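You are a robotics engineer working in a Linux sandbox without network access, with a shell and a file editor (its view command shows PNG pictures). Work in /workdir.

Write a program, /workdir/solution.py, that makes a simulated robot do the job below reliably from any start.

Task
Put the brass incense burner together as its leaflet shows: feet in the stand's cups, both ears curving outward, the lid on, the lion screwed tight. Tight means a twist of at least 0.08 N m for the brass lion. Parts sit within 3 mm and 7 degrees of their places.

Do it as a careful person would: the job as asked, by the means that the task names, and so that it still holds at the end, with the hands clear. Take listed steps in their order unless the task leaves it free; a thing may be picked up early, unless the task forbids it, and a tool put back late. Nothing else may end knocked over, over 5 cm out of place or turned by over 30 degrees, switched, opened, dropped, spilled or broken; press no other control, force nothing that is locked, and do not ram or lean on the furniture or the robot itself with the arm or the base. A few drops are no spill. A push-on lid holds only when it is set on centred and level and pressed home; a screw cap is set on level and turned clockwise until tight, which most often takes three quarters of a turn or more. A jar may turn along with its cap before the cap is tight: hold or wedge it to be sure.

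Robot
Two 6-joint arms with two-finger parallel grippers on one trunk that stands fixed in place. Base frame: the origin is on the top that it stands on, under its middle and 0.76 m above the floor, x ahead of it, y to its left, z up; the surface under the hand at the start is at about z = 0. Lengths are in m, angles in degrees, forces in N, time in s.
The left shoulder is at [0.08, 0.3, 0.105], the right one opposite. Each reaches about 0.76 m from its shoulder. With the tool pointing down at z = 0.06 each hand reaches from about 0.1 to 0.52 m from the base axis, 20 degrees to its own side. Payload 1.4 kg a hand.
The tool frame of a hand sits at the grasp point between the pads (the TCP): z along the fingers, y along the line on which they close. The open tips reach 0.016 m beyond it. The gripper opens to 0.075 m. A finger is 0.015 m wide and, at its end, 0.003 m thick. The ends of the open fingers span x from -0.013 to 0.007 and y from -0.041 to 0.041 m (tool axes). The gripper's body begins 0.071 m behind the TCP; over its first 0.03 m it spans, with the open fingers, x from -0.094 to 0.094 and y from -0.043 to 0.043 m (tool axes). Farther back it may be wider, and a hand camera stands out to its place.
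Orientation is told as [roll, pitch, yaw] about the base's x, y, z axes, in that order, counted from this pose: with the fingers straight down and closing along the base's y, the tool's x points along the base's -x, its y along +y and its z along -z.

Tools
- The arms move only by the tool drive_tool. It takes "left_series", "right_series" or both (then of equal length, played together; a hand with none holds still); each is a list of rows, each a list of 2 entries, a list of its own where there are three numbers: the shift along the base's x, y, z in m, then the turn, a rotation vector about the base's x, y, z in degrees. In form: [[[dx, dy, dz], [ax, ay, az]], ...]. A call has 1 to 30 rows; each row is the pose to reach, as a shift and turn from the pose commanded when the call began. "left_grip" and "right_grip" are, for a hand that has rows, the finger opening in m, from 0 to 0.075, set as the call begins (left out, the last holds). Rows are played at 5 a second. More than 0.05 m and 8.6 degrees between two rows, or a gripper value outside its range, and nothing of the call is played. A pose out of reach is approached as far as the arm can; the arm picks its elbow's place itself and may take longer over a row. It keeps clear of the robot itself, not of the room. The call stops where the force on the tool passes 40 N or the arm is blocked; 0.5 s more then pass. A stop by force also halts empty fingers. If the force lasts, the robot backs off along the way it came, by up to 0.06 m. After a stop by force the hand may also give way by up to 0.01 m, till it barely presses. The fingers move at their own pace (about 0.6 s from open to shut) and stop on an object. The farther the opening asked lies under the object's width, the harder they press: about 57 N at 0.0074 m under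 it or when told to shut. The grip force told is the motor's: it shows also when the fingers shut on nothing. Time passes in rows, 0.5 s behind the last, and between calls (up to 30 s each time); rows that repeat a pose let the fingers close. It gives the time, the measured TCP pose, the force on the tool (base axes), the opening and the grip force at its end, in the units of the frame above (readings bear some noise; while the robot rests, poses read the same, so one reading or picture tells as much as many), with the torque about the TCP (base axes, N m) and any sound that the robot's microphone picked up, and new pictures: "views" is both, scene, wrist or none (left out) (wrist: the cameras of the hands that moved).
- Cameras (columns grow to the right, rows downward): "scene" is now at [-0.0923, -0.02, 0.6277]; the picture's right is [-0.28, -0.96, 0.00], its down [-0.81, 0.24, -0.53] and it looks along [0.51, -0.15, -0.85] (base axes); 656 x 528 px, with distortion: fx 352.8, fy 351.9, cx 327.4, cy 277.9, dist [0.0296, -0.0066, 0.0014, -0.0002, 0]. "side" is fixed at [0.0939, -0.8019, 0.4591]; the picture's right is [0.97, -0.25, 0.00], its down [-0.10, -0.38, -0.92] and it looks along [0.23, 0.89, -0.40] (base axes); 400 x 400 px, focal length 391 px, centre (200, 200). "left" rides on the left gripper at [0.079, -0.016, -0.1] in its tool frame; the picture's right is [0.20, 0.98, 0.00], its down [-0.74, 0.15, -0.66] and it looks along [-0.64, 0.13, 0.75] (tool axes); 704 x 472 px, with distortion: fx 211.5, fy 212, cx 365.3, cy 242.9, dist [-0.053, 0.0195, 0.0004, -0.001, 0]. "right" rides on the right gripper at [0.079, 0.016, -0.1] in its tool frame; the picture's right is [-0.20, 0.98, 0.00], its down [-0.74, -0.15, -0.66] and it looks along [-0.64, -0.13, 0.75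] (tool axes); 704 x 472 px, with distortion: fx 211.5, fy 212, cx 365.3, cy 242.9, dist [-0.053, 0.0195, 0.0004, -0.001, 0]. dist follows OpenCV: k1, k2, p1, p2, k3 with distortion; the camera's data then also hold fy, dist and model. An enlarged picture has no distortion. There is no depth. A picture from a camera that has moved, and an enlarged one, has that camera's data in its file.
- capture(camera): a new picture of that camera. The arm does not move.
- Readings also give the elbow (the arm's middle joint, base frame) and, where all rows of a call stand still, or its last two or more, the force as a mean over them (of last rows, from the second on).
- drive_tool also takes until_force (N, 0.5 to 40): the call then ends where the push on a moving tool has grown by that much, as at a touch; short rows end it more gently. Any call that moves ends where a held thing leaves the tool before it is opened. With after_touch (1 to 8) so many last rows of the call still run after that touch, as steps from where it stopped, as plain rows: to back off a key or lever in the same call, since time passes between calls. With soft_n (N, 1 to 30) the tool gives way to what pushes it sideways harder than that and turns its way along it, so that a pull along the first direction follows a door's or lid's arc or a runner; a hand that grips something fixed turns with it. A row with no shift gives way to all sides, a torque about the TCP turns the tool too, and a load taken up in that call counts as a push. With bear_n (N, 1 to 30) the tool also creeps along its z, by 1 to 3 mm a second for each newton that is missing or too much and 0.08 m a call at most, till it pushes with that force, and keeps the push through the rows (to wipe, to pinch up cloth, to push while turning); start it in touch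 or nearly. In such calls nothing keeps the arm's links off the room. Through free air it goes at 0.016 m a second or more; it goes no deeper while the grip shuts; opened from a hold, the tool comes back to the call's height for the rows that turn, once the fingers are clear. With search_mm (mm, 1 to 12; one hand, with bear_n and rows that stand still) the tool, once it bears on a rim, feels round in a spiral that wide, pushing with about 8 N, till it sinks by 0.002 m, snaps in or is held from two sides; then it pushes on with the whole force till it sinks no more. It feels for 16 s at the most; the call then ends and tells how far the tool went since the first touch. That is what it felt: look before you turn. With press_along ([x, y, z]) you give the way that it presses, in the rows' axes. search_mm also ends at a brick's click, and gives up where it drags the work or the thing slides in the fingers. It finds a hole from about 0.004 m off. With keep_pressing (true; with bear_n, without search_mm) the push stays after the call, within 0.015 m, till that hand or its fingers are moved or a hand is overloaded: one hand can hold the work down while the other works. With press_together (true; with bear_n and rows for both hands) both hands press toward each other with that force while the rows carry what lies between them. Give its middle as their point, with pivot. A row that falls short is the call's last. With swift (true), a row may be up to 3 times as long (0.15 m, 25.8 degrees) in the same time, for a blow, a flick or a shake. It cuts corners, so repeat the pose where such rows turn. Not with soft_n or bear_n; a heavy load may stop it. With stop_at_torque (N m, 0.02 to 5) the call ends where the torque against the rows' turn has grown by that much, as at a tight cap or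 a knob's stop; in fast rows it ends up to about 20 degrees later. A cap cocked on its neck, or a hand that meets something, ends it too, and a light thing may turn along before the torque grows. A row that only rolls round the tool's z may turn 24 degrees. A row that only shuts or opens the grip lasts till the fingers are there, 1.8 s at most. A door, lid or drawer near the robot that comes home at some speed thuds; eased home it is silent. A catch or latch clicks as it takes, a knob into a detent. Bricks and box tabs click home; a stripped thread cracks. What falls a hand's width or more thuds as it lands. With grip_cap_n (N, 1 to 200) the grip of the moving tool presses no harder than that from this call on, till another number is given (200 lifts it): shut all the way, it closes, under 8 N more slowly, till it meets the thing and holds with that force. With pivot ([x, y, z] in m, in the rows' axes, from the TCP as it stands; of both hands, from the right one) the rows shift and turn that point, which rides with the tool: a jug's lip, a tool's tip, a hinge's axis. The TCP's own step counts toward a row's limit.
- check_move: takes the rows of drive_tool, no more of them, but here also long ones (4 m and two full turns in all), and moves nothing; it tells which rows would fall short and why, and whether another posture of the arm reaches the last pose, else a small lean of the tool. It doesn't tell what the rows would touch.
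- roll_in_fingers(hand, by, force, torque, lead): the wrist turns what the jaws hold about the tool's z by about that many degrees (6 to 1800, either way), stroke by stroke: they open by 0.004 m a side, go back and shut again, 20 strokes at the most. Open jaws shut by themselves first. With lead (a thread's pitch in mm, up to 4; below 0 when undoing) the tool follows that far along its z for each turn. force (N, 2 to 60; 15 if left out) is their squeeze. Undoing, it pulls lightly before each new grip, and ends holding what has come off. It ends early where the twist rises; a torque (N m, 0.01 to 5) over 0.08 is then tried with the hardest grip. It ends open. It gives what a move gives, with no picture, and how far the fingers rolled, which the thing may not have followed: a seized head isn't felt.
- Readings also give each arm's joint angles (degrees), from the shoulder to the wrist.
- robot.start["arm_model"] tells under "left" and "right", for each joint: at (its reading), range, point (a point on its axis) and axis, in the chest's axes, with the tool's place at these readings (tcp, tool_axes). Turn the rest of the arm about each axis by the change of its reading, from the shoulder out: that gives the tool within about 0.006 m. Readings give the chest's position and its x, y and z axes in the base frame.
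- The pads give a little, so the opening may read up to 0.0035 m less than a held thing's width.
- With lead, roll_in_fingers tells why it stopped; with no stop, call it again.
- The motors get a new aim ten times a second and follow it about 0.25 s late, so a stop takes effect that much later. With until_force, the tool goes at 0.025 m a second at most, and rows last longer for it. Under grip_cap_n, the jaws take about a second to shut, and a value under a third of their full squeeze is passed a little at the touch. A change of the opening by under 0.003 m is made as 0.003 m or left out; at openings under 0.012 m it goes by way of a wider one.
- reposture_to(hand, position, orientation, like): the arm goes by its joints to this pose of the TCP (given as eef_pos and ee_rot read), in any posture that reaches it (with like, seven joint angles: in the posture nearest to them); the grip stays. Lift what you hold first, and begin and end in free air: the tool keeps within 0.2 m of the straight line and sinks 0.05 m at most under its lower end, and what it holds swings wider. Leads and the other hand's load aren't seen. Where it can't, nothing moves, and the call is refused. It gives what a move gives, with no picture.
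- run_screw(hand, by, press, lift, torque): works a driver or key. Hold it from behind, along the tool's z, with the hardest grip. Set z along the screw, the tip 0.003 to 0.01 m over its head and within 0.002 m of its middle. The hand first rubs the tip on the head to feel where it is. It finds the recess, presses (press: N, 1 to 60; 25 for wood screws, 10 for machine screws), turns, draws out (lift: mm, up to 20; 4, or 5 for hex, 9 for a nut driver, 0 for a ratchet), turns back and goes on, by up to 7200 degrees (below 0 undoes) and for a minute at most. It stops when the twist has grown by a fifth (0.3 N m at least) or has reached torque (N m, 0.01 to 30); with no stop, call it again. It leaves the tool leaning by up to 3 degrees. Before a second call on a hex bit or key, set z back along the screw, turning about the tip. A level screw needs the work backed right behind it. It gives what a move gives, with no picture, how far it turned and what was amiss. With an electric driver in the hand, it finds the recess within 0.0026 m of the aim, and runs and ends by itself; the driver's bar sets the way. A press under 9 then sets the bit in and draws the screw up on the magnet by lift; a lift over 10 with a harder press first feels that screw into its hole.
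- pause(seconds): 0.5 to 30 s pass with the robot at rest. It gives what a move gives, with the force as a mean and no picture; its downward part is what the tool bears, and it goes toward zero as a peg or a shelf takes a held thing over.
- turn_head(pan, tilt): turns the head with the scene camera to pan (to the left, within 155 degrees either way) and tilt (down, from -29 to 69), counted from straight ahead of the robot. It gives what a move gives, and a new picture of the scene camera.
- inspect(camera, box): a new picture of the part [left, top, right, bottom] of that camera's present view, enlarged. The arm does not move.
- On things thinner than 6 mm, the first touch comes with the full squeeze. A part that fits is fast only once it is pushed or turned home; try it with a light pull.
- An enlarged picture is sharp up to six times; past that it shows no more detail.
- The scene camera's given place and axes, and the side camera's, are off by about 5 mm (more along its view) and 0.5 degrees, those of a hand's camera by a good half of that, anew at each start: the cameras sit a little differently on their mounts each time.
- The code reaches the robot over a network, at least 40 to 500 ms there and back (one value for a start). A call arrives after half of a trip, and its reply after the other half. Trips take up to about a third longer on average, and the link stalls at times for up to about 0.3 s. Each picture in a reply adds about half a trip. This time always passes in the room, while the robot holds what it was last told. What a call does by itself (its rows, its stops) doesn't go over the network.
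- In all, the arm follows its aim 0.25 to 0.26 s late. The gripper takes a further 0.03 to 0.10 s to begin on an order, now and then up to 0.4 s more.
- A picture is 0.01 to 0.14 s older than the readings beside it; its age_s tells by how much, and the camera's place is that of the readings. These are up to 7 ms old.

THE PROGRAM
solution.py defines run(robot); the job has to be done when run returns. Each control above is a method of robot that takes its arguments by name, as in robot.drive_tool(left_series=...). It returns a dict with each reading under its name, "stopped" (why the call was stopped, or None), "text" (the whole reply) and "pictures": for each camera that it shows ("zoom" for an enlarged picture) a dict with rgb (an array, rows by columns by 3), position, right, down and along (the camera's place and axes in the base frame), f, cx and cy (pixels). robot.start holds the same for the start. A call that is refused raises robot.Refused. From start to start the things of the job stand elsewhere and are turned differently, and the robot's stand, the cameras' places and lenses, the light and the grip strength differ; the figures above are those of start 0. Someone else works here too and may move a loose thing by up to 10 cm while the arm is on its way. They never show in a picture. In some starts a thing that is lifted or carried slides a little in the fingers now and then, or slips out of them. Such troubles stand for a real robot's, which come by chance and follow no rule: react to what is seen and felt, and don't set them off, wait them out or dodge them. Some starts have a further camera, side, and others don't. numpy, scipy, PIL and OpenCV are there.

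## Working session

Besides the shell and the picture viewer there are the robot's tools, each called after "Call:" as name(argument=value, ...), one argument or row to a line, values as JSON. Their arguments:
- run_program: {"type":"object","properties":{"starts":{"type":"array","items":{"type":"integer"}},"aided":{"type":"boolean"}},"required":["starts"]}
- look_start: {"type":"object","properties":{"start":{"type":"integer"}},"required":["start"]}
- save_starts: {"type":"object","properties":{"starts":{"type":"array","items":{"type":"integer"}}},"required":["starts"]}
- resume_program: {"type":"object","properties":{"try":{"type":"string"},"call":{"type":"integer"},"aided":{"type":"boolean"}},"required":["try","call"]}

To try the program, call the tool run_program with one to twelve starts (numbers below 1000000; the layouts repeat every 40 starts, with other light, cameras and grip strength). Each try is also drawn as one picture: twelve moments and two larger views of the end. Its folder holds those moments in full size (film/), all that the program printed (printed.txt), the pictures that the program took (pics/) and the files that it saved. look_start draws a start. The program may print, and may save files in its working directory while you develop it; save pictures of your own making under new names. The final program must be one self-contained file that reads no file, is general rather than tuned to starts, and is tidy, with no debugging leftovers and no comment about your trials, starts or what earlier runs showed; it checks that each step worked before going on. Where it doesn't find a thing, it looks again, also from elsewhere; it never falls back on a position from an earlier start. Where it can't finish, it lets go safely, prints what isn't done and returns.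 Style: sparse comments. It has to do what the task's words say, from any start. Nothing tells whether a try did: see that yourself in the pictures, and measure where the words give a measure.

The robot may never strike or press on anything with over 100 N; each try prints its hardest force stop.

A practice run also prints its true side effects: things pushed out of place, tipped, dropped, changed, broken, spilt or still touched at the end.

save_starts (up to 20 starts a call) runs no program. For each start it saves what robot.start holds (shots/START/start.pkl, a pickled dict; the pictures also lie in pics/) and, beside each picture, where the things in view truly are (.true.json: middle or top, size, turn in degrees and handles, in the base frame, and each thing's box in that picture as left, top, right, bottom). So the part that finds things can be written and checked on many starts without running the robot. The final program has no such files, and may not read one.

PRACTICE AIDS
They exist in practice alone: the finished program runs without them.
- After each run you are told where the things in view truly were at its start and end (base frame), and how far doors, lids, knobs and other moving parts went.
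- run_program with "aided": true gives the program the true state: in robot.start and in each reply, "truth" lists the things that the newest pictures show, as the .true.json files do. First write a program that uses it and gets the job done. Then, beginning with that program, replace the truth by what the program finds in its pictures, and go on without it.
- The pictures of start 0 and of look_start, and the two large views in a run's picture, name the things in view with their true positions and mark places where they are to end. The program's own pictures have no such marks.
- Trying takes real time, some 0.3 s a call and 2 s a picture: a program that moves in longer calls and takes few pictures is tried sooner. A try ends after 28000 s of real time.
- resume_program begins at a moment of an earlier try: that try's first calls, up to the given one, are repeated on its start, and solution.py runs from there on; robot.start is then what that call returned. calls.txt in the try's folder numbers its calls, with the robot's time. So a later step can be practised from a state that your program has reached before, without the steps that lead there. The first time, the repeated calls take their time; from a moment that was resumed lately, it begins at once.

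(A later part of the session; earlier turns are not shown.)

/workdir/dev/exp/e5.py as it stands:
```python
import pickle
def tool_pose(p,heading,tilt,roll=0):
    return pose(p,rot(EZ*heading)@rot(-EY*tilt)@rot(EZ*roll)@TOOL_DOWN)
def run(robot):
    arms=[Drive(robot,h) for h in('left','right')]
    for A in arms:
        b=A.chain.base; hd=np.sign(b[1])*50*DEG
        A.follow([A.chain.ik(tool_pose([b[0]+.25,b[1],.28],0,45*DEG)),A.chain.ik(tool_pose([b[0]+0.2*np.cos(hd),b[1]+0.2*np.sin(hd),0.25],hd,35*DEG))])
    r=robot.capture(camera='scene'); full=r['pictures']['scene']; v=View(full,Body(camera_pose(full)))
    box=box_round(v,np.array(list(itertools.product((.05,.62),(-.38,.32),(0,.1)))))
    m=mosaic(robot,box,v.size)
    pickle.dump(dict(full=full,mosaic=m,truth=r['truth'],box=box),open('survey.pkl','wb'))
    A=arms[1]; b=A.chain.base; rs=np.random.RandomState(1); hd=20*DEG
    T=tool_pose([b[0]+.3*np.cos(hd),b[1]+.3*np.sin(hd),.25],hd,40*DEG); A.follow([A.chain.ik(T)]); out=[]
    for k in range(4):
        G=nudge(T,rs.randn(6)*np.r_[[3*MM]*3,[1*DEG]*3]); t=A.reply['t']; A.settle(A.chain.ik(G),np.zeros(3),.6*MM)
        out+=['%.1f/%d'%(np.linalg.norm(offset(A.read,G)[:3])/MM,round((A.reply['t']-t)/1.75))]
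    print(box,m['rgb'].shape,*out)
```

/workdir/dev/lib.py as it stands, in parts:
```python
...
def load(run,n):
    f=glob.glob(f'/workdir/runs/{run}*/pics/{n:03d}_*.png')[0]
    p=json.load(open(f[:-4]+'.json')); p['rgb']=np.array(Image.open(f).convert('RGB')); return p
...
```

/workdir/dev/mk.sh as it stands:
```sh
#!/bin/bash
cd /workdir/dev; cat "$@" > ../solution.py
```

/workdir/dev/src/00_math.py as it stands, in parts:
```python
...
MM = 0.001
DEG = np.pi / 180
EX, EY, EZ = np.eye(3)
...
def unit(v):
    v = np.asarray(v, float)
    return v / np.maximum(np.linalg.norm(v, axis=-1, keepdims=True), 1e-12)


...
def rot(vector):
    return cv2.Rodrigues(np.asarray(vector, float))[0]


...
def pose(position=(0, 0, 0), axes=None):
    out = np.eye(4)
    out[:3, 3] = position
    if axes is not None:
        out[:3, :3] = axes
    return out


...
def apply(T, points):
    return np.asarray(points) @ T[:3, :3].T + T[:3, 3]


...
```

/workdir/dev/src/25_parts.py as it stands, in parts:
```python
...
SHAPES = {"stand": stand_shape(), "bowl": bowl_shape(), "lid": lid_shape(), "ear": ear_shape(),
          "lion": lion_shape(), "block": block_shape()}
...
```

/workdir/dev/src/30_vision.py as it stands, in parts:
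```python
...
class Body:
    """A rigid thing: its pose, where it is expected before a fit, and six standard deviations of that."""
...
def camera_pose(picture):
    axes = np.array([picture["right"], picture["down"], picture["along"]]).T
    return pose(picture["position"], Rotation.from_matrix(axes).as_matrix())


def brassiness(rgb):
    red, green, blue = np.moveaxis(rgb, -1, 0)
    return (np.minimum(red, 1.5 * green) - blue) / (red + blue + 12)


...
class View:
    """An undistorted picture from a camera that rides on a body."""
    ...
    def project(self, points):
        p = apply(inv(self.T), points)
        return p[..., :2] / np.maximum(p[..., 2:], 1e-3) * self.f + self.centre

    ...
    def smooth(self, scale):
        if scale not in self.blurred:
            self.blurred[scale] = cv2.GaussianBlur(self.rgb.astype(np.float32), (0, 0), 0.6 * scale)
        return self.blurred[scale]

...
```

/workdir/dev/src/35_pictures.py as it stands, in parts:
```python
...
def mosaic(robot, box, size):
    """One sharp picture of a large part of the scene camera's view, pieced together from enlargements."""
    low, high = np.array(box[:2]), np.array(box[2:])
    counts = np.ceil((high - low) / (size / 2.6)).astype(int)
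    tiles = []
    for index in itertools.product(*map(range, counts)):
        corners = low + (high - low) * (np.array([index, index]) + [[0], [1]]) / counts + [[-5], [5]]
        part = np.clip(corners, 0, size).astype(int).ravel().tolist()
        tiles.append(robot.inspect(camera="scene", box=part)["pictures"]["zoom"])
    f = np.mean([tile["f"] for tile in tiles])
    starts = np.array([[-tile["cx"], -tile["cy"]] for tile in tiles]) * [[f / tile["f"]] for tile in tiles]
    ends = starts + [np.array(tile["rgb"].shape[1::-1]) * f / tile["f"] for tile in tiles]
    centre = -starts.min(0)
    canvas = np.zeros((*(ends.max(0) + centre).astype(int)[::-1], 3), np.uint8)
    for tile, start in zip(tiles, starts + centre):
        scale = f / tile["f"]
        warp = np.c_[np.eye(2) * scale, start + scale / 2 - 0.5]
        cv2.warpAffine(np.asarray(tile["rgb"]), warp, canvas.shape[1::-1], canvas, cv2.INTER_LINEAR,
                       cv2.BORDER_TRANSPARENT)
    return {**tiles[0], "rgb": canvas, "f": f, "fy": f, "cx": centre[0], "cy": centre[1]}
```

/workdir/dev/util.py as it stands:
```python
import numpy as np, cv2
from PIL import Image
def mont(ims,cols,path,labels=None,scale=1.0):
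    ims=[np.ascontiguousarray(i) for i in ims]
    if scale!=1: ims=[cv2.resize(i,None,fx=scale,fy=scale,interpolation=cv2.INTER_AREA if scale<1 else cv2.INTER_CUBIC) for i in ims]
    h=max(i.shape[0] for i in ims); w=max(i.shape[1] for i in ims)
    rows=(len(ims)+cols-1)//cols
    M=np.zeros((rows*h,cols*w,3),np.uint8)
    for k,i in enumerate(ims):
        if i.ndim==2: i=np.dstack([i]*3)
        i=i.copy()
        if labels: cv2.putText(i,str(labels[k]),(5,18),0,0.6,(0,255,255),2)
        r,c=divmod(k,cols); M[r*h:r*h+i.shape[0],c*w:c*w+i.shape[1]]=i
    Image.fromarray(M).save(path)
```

View /workdir/dev/m0.png

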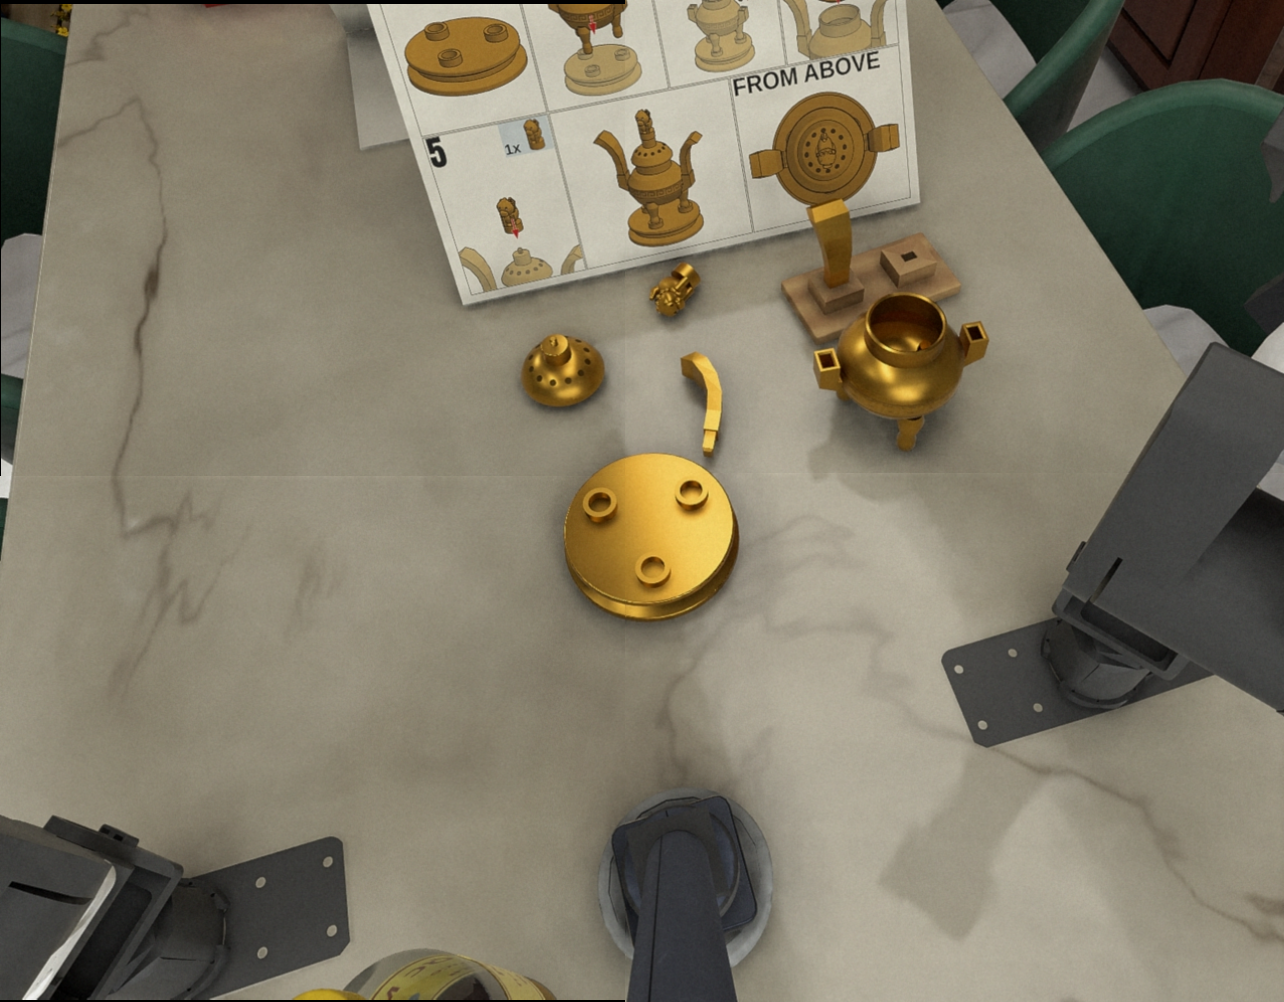

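```bash
cd /workdir/dev; python3 - <<'E'
s=open('src/35_pictures.py').read()
s=s.replace('start + scale / 2 - 0.5]','start + 4.5 * scale - 0.5]').replace('cv2.warpAffine(np.asarray(tile["rgb"]), warp,','cv2.warpAffine(np.asarray(tile["rgb"])[4:-4, 4:-4], warp,').replace("[[-5], [5]]","[[-6], [6]]")
open('src/35_pictures.py','w').write(s)
s=open('exp/e5.py').read()
open('exp/e5.py','w').write(s[:s.index("    A=arms[1]")])
E
./mk.sh src/[0-4]*.py exp/e5.py
```

```text
(no output)
```

Call:
run_program(
  starts=[1,4,8,10,13,18,20,22,23,28],
  aided=true,
)

```text
start 1: the program ran to its end; ended at 11 s after 9 calls; force stops 0; side effects: none; picture: runs/012_start1/film.png
truly, at the start (base frame, m): burner stand middle [0.336, 0.043, 0.017], turned -47.0 degrees; burner bowl middle [0.44, -0.146, 0.052], turned -68.0 degrees; burner lid middle [0.218, 0.097, 0.025], turned -53.0 degrees; burner ear middle [0.159, -0.017, 0.012], turned -179.0 degrees; burner ear middle [0.54, -0.027, 0.053], turned 51.0 degrees; brass lion middle [0.217, -0.025, 0.01], turned 12.0 degrees; burner leaflet middle [0.526, 0.187, 0.133], turned -46.0 degrees; wooden ear block middle [0.504, -0.016, 0.014], turned -39.0 degrees; sweets box leaflet middle [0.637, 0.397, 0.133], turned 135.0 degrees; dining chair middle [0.526, -0.242, -0.342], turned -132.0 degrees
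truly, at the end (base frame, m): burner stand middle [0.336, 0.043, 0.017], turned -47.0 degrees; burner bowl middle [0.44, -0.146, 0.052], turned -68.0 degrees; burner lid middle [0.218, 0.097, 0.025], turned -53.0 degrees; burner ear middle [0.159, -0.017, 0.012], turned -179.0 degrees; burner ear middle [0.54, -0.027, 0.053], turned 51.0 degrees; brass lion middle [0.217, -0.025, 0.01], turned 12.0 degrees; burner leaflet middle [0.526, 0.187, 0.133], turned -46.0 degrees

start 4: the program ran to its end; ended at 16 s after 9 calls; force stops 0; side effects: none; picture: runs/012_start4/film.png
truly, at the start (base frame, m): burner stand middle [0.332, -0.035, 0.017], turned -45.0 degrees; burner bowl middle [0.391, -0.238, 0.052], turned -20.0 degrees; burner lid middle [0.246, 0.066, 0.025], turned 166.0 degrees; burner ear middle [0.206, -0.061, 0.012], turned -33.0 degrees; burner ear middle [0.565, -0.147, 0.053], turned 38.0 degrees; brass lion middle [0.383, 0.055, 0.01], turned 94.0 degrees; wooden ear block middle [0.532, -0.129, 0.014], turned -52.0 degrees; burner leaflet middle [0.522, 0.112, 0.133], turned -45.0 degrees; sweets box leaflet middle [0.637, 0.326, 0.133], turned 135.0 degrees; dining chair middle [0.526, -0.313, -0.342], turned -132.0 degrees
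truly, at the end (base frame, m): burner stand middle [0.332, -0.035, 0.017], turned -45.0 degrees; burner bowl middle [0.391, -0.238, 0.052], turned -20.0 degrees; burner lid middle [0.246, 0.066, 0.025], turned 166.0 degrees; burner ear middle [0.206, -0.061, 0.012], turned -33.0 degrees; burner ear middle [0.565, -0.147, 0.053], turned 38.0 degrees; brass lion middle [0.383, 0.055, 0.01], turned 94.0 degrees; fish sauce bottle cap middle [-0.12, -0.163, 0.264], turned 155.0 degrees; fish sauce bottle middle [-0.12, -0.163, 0.134], turned 155.0 degrees

start 8: the program ran to its end; ended at 14 s after 9 calls; force stops 0; side effects: none; picture: runs/012_start8/film.png
truly, at the start (base frame, m): burner stand middle [0.164, -0.101, 0.017], turned 164.0 degrees; burner bowl middle [0.392, -0.276, 0.052], turned -32.0 degrees; burner lid middle [0.252, 0.028, 0.025], turned -103.0 degrees; burner ear middle [0.463, -0.16, 0.053], turned 43.0 degrees; burner ear middle [0.342, -0.045, 0.012], turned 115.0 degrees; brass lion middle [0.245, -0.188, 0.023], turned -44.0 degrees; wooden ear block middle [0.476, -0.196, 0.014], turned -47.0 degrees; lotus seed dish middle [0.576, 0.527, 0.023], turned 145.0 degrees; burner leaflet middle [0.487, 0.077, 0.133], turned -45.0 degrees; sweets box leaflet middle [0.602, 0.291, 0.133], turned 135.0 degrees; dining chair middle [0.267, 0.568, -0.342], turned 45.0 degrees; dining chair middle [0.491, -0.348, -0.342], turned -132.0 degrees; sweets box lid middle [0.601, 0.707, 0.041], turned 135.0 degrees
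truly, at the end (base frame, m): burner stand middle [0.164, -0.101, 0.017], turned 164.0 degrees; burner bowl middle [0.392, -0.276, 0.052], turned -32.0 degrees; burner lid middle [0.252, 0.028, 0.025], turned -103.0 degrees; burner ear middle [0.463, -0.16, 0.053], turned 43.0 degrees; burner ear middle [0.342, -0.045, 0.012], turned 115.0 degrees; brass lion middle [0.245, -0.188, 0.023], turned -44.0 degrees; fish sauce bottle cap middle [-0.156, -0.198, 0.264], turned 155.0 degrees; fish sauce bottle middle [-0.156, -0.198, 0.134], turned 155.0 degrees

start 10: the program ran to its end; ended at 15 s after 9 calls; force stops 0; side effects: none; picture: runs/012_start10/film.png
truly, at the start (base frame, m): burner stand middle [0.332, 0.035, 0.017], turned -45.0 degrees; burner bowl middle [0.262, -0.164, 0.052], turned -41.0 degrees; burner lid middle [0.238, 0.125, 0.025], turned 141.0 degrees; burner ear middle [0.437, -0.037, 0.053], turned 65.0 degrees; burner ear middle [0.501, -0.067, 0.053], turned 65.0 degrees; brass lion middle [0.17, -0.036, 0.01], turned -107.0 degrees; burner leaflet middle [0.522, 0.183, 0.133], turned -45.0 degrees; wooden ear block middle [0.462, -0.066, 0.014], turned -25.0 degrees; sweets box leaflet middle [0.637, 0.397, 0.133], turned 135.0 degrees; dining chair middle [0.526, -0.242, -0.342], turned -132.0 degrees
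truly, at the end (base frame, m): burner stand middle [0.332, 0.035, 0.017], turned -45.0 degrees; burner bowl middle [0.262, -0.164, 0.052], turned -41.0 degrees; burner lid middle [0.238, 0.125, 0.025], turned 141.0 degrees; burner ear middle [0.437, -0.037, 0.053], turned 65.0 degrees; burner ear middle [0.501, -0.067, 0.053], turned 65.0 degrees; brass lion middle [0.17, -0.036, 0.01], turned -107.0 degrees

start 13: the program ran to its end; ended at 13 s after 9 calls; force stops 0; side effects: none; picture: runs/012_start13/film.png
truly, at the start (base frame, m): burner stand middle [0.332, 0.035, 0.017], turned -45.0 degrees; burner bowl middle [0.349, -0.182, 0.052], turned -41.0 degrees; burner lid middle [0.281, 0.168, 0.025], turned -105.0 degrees; burner ear middle [0.236, -0.012, 0.012], turned -89.0 degrees; burner ear middle [0.487, -0.096, 0.053], turned 59.0 degrees; brass lion middle [0.2, 0.077, 0.01], turned -97.0 degrees; burner leaflet middle [0.522, 0.183, 0.133], turned -45.0 degrees; wooden ear block middle [0.449, -0.092, 0.014], turned -31.0 degrees; sweets box leaflet middle [0.637, 0.397, 0.133], turned 135.0 degrees; dining chair middle [0.526, -0.242, -0.342], turned -132.0 degrees
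truly, at the end (base frame, m): burner stand middle [0.332, 0.035, 0.017], turned -45.0 degrees; burner bowl middle [0.349, -0.182, 0.052], turned -41.0 degrees; burner lid middle [0.281, 0.168, 0.025], turned -105.0 degrees; burner ear middle [0.236, -0.012, 0.012], turned -89.0 degrees; burner ear middle [0.487, -0.096, 0.053], turned 59.0 degrees; brass lion middle [0.2, 0.077, 0.01], turned -97.0 degrees

start 18: the program ran to its end; ended at 11 s after 9 calls; force stops 0; side effects: none; picture: runs/012_start18/film.png
truly, at the start (base frame, m): burner stand middle [0.332, -0.035, 0.017], turned -45.0 degrees; burner bowl middle [0.439, -0.227, 0.052], turned -48.0 degrees; burner lid middle [0.297, 0.116, 0.025], turned -58.0 degrees; burner ear middle [0.253, 0.043, 0.02], turned 119.0 degrees; burner ear middle [0.522, -0.14, 0.053], turned 40.0 degrees; brass lion middle [0.134, -0.07, 0.01], turned -106.0 degrees; wooden ear block middle [0.488, -0.123, 0.014], turned -50.0 degrees; burner leaflet middle [0.522, 0.112, 0.133], turned -45.0 degrees; sweets box leaflet middle [0.637, 0.326, 0.133], turned 135.0 degrees; lotus seed dish middle [0.612, 0.562, 0.023], turned 145.0 degrees; dining chair middle [0.526, -0.313, -0.342], turned -132.0 degrees
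truly, at the end (base frame, m): burner stand middle [0.332, -0.035, 0.017], turned -45.0 degrees; burner bowl middle [0.439, -0.227, 0.052], turned -48.0 degrees; burner lid middle [0.297, 0.116, 0.025], turned -58.0 degrees; burner ear middle [0.253, 0.043, 0.02], turned 119.0 degrees; burner ear middle [0.522, -0.14, 0.053], turned 40.0 degrees; brass lion middle [0.134, -0.07, 0.01], turned -106.0 degrees; fish sauce bottle cap middle [-0.12, -0.163, 0.264], turned 155.0 degrees; fish sauce bottle middle [-0.12, -0.163, 0.134], turned 155.0 degrees

start 20: the program ran to its end; ended at 13 s after 9 calls; force stops 0; side effects: none; picture: runs/012_start20/film.png
truly, at the start (base frame, m): burner stand middle [0.332, -0.035, 0.017], turned -45.0 degrees; burner bowl middle [0.342, -0.258, 0.052], turned -35.0 degrees; burner lid middle [0.296, 0.126, 0.025], turned -54.0 degrees; burner ear middle [0.207, 0.102, 0.012], turned -11.0 degrees; burner ear middle [0.389, 0.042, 0.012], turned 51.0 degrees; brass lion middle [0.185, -0.098, 0.01], turned -135.0 degrees; wooden ear block middle [0.499, -0.103, 0.014], turned -45.0 degrees; burner leaflet middle [0.522, 0.112, 0.133], turned -45.0 degrees; sweets box leaflet middle [0.637, 0.326, 0.133], turned 135.0 degrees; lotus seed dish middle [0.612, 0.562, 0.023], turned 145.0 degrees; dining chair middle [0.526, -0.313, -0.342], turned -132.0 degrees
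truly, at the end (base frame, m): burner stand middle [0.332, -0.035, 0.017], turned -45.0 degrees; burner bowl middle [0.342, -0.258, 0.052], turned -35.0 degrees; burner lid middle [0.296, 0.126, 0.025], turned -54.0 degrees; burner ear middle [0.207, 0.102, 0.012], turned -11.0 degrees; burner ear middle [0.389, 0.042, 0.012], turned 51.0 degrees; brass lion middle [0.185, -0.098, 0.01], turned -135.0 degrees; fish sauce bottle cap middle [-0.12, -0.163, 0.264], turned 155.0 degrees; fish sauce bottle middle [-0.12, -0.163, 0.134], turned 155.0 degrees

start 22: the program ran to its end; ended at 15 s after 9 calls; force stops 0; side effects: none; picture: runs/012_start22/film.png
truly, at the start (base frame, m): burner stand middle [0.332, -0.035, 0.017], turned -45.0 degrees; burner bowl middle [0.301, -0.239, 0.052], turned -49.0 degrees; burner lid middle [0.228, 0.027, 0.025], turned -130.0 degrees; burner ear middle [0.434, 0.001, 0.02], turned 63.0 degrees; burner ear middle [0.517, -0.142, 0.053], turned 20.0 degrees; brass lion middle [0.12, -0.034, 0.01], turned -119.0 degrees; wooden ear block middle [0.491, -0.114, 0.014], turned -70.0 degrees; burner leaflet middle [0.522, 0.112, 0.133], turned -45.0 degrees; sweets box leaflet middle [0.637, 0.326, 0.133], turned 135.0 degrees; dining chair middle [0.526, -0.313, -0.342], turned -132.0 degrees
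truly, at the end (base frame, m): burner stand middle [0.332, -0.035, 0.017], turned -45.0 degrees; burner bowl middle [0.301, -0.239, 0.052], turned -49.0 degrees; burner lid middle [0.228, 0.027, 0.025], turned -130.0 degrees; burner ear middle [0.434, 0.001, 0.02], turned 63.0 degrees; burner ear middle [0.517, -0.142, 0.053], turned 20.0 degrees; brass lion middle [0.12, -0.034, 0.01], turned -119.0 degrees; fish sauce bottle cap middle [-0.12, -0.163, 0.264], turned 155.0 degrees; fish sauce bottle middle [-0.12, -0.163, 0.134], turned 155.0 degrees

start 23: the program ran to its end; ended at 11 s after 9 calls; force stops 0; side effects: none; picture: runs/012_start23/film.png
truly, at the start (base frame, m): burner stand middle [0.216, 0.079, 0.017], turned 140.0 degrees; burner bowl middle [0.382, -0.088, 0.052], turned -42.0 degrees; burner lid middle [0.262, 0.221, 0.025], turned -85.0 degrees; burner ear middle [0.47, 0.033, 0.053], turned 34.0 degrees; burner ear middle [0.509, -0.025, 0.053], turned 34.0 degrees; brass lion middle [0.289, 0.003, 0.023], turned -35.0 degrees; burner leaflet middle [0.487, 0.218, 0.133], turned -45.0 degrees; wooden ear block middle [0.477, -0.004, 0.014], turned -56.0 degrees; sweets box leaflet middle [0.602, 0.432, 0.133], turned 135.0 degrees; dining chair middle [0.491, -0.207, -0.342], turned -132.0 degrees
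truly, at the end (base frame, m): burner stand middle [0.216, 0.079, 0.017], turned 140.0 degrees; burner bowl middle [0.382, -0.088, 0.052], turned -42.0 degrees; burner lid middle [0.262, 0.221, 0.025], turned -85.0 degrees; burner ear middle [0.47, 0.033, 0.053], turned 34.0 degrees; burner ear middle [0.509, -0.025, 0.053], turned 34.0 degrees; brass lion middle [0.289, 0.003, 0.023], turned -35.0 degrees; burner leaflet middle [0.487, 0.218, 0.133], turned -45.0 degrees

start 28: the program ran to its end; ended at 15 s after 9 calls; force stops 0; side effects: none; picture: runs/012_start28/film.png
truly, at the start (base frame, m): burner stand middle [0.297, 0.071, 0.017], turned -45.0 degrees; burner bowl middle [0.27, -0.117, 0.052], turned -66.0 degrees; burner lid middle [0.233, 0.216, 0.025], turned -18.0 degrees; burner ear middle [0.343, 0.178, 0.012], turned -20.0 degrees; burner ear middle [0.212, 0.019, 0.012], turned -140.0 degrees; brass lion middle [0.163, 0.128, 0.01], turned 94.0 degrees; burner leaflet middle [0.487, 0.218, 0.133], turned -45.0 degrees; wooden ear block middle [0.463, 0.004, 0.014], turned -45.0 degrees; sweets box leaflet middle [0.602, 0.432, 0.133], turned 135.0 degrees; dining chair middle [0.491, -0.207, -0.342], turned -132.0 degrees
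truly, at the end (base frame, m): burner stand middle [0.297, 0.071, 0.017], turned -45.0 degrees; burner bowl middle [0.27, -0.117, 0.052], turned -66.0 degrees; burner lid middle [0.233, 0.216, 0.025], turned -18.0 degrees; burner ear middle [0.343, 0.178, 0.012], turned -20.0 degrees; burner ear middle [0.212, 0.019, 0.012], turned -140.0 degrees; brass lion middle [0.163, 0.128, 0.01], turned 94.0 degrees; burner leaflet middle [0.487, 0.218, 0.133], turned -45.0 degrees
```

```bash
cd /workdir/dev; python3 - <<'E'
from lib import *
ims=[];lab=[]
for f in sorted(glob.glob('../runs/012*/survey.pkl')):
    d=pickle.load(open(f,'rb')); v=View(d['mosaic'],Body(camera_pose(d['mosaic'])))
    ims.append(cv2.resize(v.rgb,None,fx=.36,fy=.36,interpolation=cv2.INTER_AREA)); lab.append(f.split('/')[2][9:])
mont(ims,4,'m0.png',lab)
E
```

```text
(no output)
```

View /workdir/dev/m0.png

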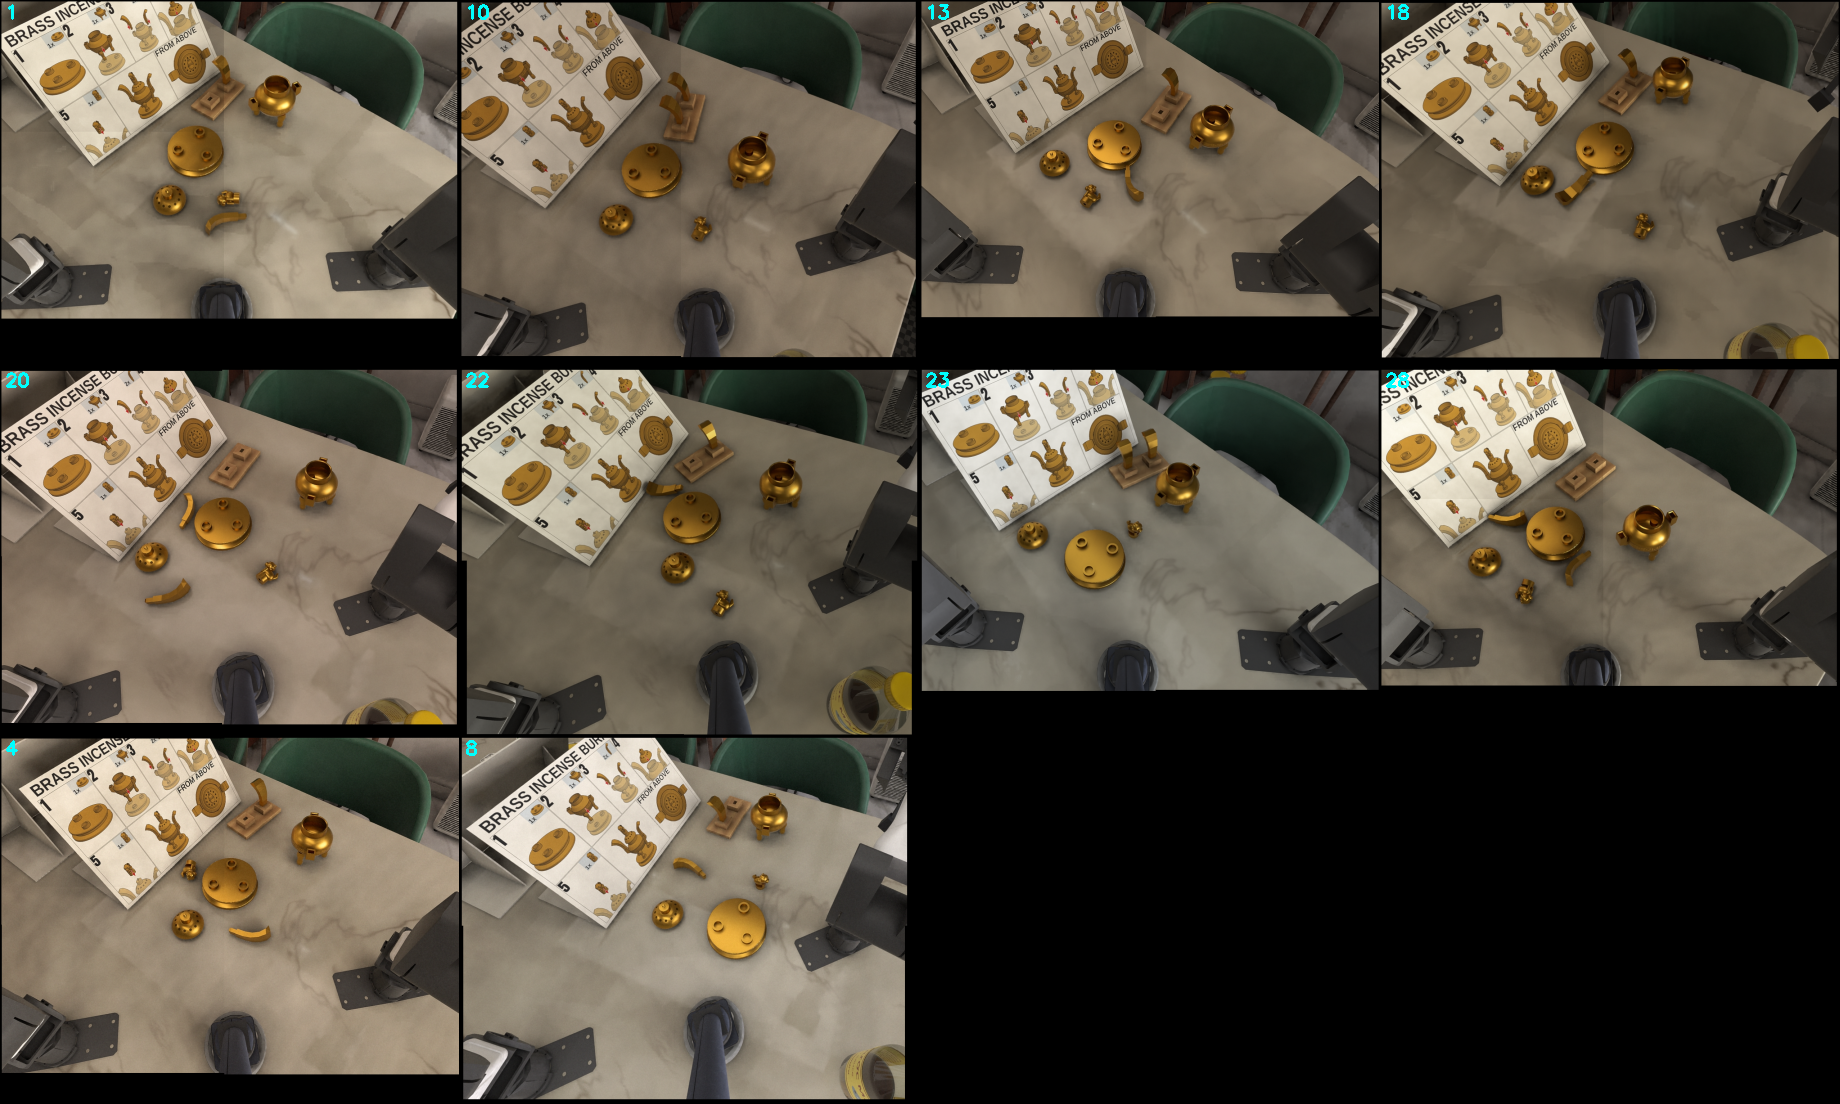

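```bash
cd /workdir/dev; cat > t10.py <<'E'
from lib import *
def com(sh):
    q=sh.quads; v=0;c=0
    for a,b,d in((0,1,2),(0,2,3)):
        vol=np.einsum('ij,ij->i',q[:,a],np.cross(q[:,b],q[:,d]))/6; v+=vol.sum(); c=c+(vol[:,None]*(q[:,a]+q[:,b]+q[:,d])/4).sum(0)
    return c/v,v
for n in('ear','lion','lid','bowl','stand'):
    sh=SHAPES[n]; c,v=com(sh); P=sh.quads.reshape(-1,3); H=ConvexHull(P); P=P[H.vertices]-c
    D=unit(np.random.RandomState(0).randn(300,3)); 
    for it in range(400):
        p=P[np.argmax(D@P.T,1)]; g=p-D*(p*D).sum(1)[:,None]; D=unit(D-unit(g)*.03*(1-it/400))
    print(n,'com',c/MM,'cm3',v*1e6)
    if n in('lid','stand'): D=np.c_[np.hypot(D[:,0],D[:,1]),0*D[:,0],D[:,2]]
    while len(D):
        near=(D@D.T>.97); i=near.sum(1).argmax()
        if near[i].sum()>3: print('   down',unit(D[near[i]].mean(0)),'share',near[i].sum()/3,'h',(P@D[i]).max()/MM)
        D=D[~near[i]]
ims=[]
for f in sorted(glob.glob('../runs/012*/survey.pkl'))[::3]:
    d=pickle.load(open(f,'rb')); v=View(d['full'],Body(camera_pose(d['full'])))
    t=[t for t in d['truth'] if t['name']=='burner leaflet'][0]; T=pose([*t['centre'][:2],0],rot(EZ*t['yaw']*DEG))
    im=v.rgb.copy()
    for y,col in((.0965,(255,0,0)),(.05,(0,0,255))):
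        cv2.polylines(im,[v.project(apply(T,[[-.21,-.0965,0],[.21,-.0965,0],[.21,y,.265],[-.21,y,.265]])).round().astype(np.int32)],True,col)
    m=View(d['mosaic'],v.body); b=cv2.applyColorMap(np.clip(brassiness(m.smooth(2))*300,0,255).astype(np.uint8),cv2.COLORMAP_TURBO)[...,::-1]
    ims+=[im[:330,:500],cv2.resize(b[:800,200:1100],None,fx=.42,fy=.42)]
mont(ims,4,'m0.png')
E
python3 t10.py
```

```text
ear com [ 7.63 -0.01 34.19] cm3 19.88779191873613
   down [-0.92  0.    0.38] share 29.333333333333332 h 9.954618326062988
   down [-0.03 -1.   -0.09] share 28.666666666666668 h 12.446801942105159
   down [-0.03  1.   -0.09] share 20.666666666666668 h 13.389452687304386
   down [ 0.93 -0.   -0.38] share 18.333333333333332 h 15.111163627227997
   down [ 0.59 -0.    0.81] share 1.3333333333333333 h 34.444940005504776
lion com [-0.   -1.6  21.21] cm3 16.71881851875041
   down [ 0.97 -0.23 -0.02] share 22.666666666666668 h 12.417897891601129
   down [-0.92  0.38  0.07] share 22.333333333333332 h 12.02701545001569
   down [-0.97 -0.25 -0.02] share 21.666666666666668 h 12.411858379658005
   down [0.92 0.38 0.07] share 21.0 h 12.057288282984107
   down [ 0. -0. -1.] share 7.666666666666667 h 21.20992896752286
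   down [-0.06 -0.97 -0.25] share 4.0 h 15.398041899633748
lid com [-0.   -0.   14.84] cm3 71.03574631046762
   down [0.81 0.   0.59] share 57.0 h 25.244992266737608
   down [ 0.  0. -1.] share 43.0 h 14.83816824075217
bowl com [-0.    0.   56.02] cm3 288.6953153016535
   down [ 0.    0.92 -0.38] share 17.0 h 44.313290148315716
   down [-0.59 -0.79 -0.18] share 11.333333333333334 h 46.04134959795027
   down [ 0.59 -0.79 -0.18] share 10.0 h 46.043742998104236
   down [ 0.71 -0.41 -0.57] share 8.0 h 51.88731652008479
   down [-0.71 -0.41 -0.57] share 8.0 h 51.88682912228519
   down [-0.  0. -1.] share 6.333333333333333 h 56.02498717142144
   down [-0.4  -0.79  0.46] share 5.333333333333333 h 47.70199618755028
   down [0.44 0.77 0.46] share 5.333333333333333 h 47.7031949836319
   down [-0.36  0.81  0.46] share 5.0 h 47.70190194518586
   down [ 0.4  -0.79  0.46] share 4.666666666666667 h 47.703334991259645
   down [-0.41  0.89 -0.17] share 4.0 h 45.9054075091835
   down [ 0. -0.  1.] share 3.6666666666666665 h 48.17554973055771
   down [0.59 0.01 0.81] share 3.3333333333333335 h 56.00523137600301
   down [ 0.48  0.86 -0.14] share 3.0 h 46.38279624558755
   down [-0.01 -1.    0.02] share 2.3333333333333335 h 47.408162782841984
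   down [-1.  0. -0.] share 1.3333333333333333 h 64.3008551031384
stand com [ 0.  -0.  13.1] cm3 283.95511270933326
   down [ 0.  0. -1.] share 44.666666666666664 h 13.102586211749971
   down [0. 0. 1.] share 31.333333333333332 h 21.303064820719765
   down [0.99 0.   0.16] share 24.0 h 61.8684676944699Traceback (most recent call last):
  File "/workdir/dev/t10.py", line 21, in <module>
    t=[t for t in d['truth'] if t['name']=='burner leaflet'][0]; T=pose([*t['centre'][:2],0],rot(EZ*t['yaw']*DEG))
      ~~~~~~~~~~~~~~~~~~~~~~~~~~~~~~~~~~~~~~~~~~~~~~~~~~~~~~^^^
IndexError: list index out of range
```

View /workdir/dev/m0.png

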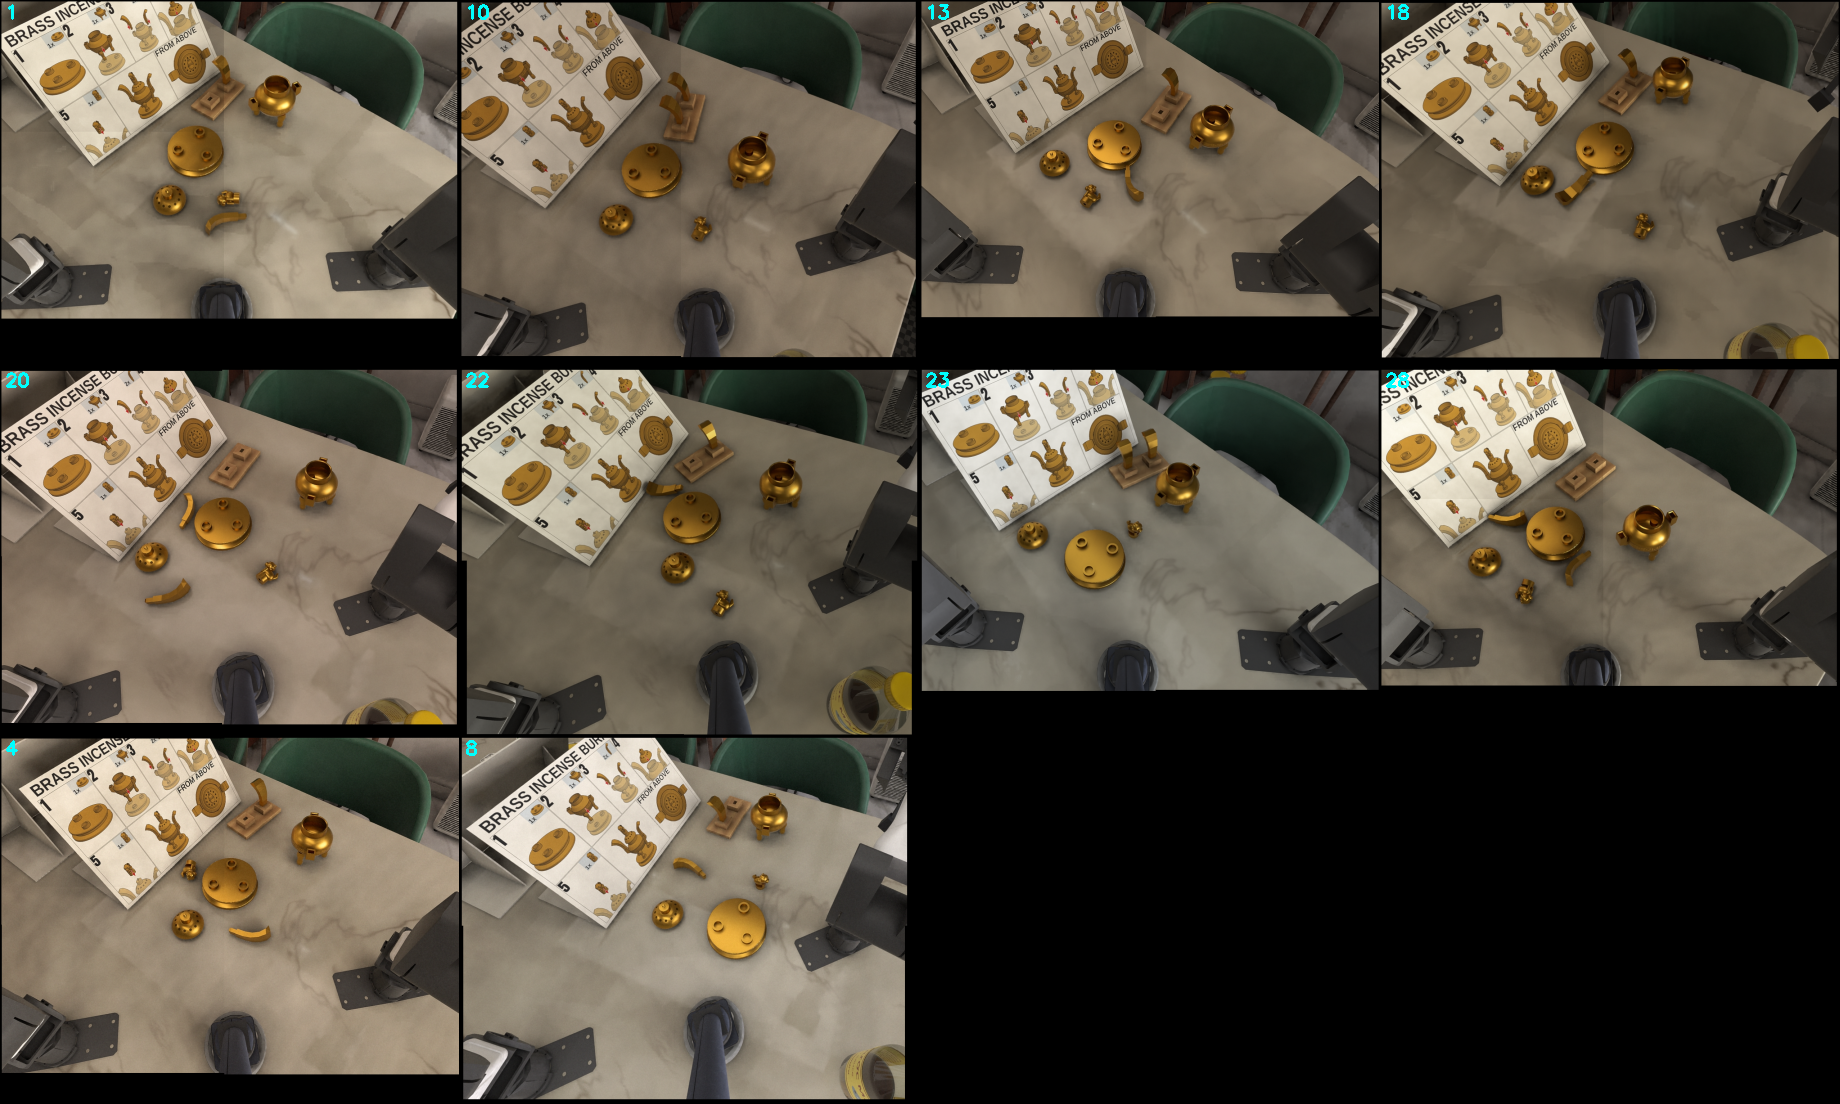

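```bash
cd /workdir/dev; cat >> lib.py <<'E'
def surveys(pat='01[12]'):
    for f in sorted(glob.glob(f'/workdir/runs/{pat}*/survey.pkl')):
        n=int(f.split('/')[3].split('start')[1]); d=pickle.load(open(f,'rb'))
        d['truth']=json.load(open(f'/workdir/shots/{n%40}/pics/000_scene.true.json'))['things']; d['n']=n
        yield d
E
cat > t10.py <<'E'
from lib import *
ims=[]
for d in list(surveys())[::4]:
    v=View(d['full'],Body(camera_pose(d['full'])))
    t=[t for t in d['truth'] if t['name']=='burner leaflet'][0]; T=pose([*t['centre'][:2],0],rot(EZ*t['yaw']*DEG))
    im=v.rgb.copy()
    for y,col in((.0965,(255,0,0)),(.05,(0,0,255))):
        cv2.polylines(im,[v.project(apply(T,[[-.21,-.0965,0],[.21,-.0965,0],[.21,y,.265],[-.21,y,.265]])).round().astype(np.int32)],True,col)
    m=View(d['mosaic'],v.body); b=cv2.applyColorMap(np.clip(brassiness(m.smooth(2))*300,0,255).astype(np.uint8),cv2.COLORMAP_TURBO)[...,::-1]
    ims+=[im[:330,:450],cv2.resize(b[:700,200:1100],None,fx=.5,fy=.5)]
mont(ims[::2]+ims[1::2],3,'m0.png')
E
python3 t10.py
```

```text
(no output)
```

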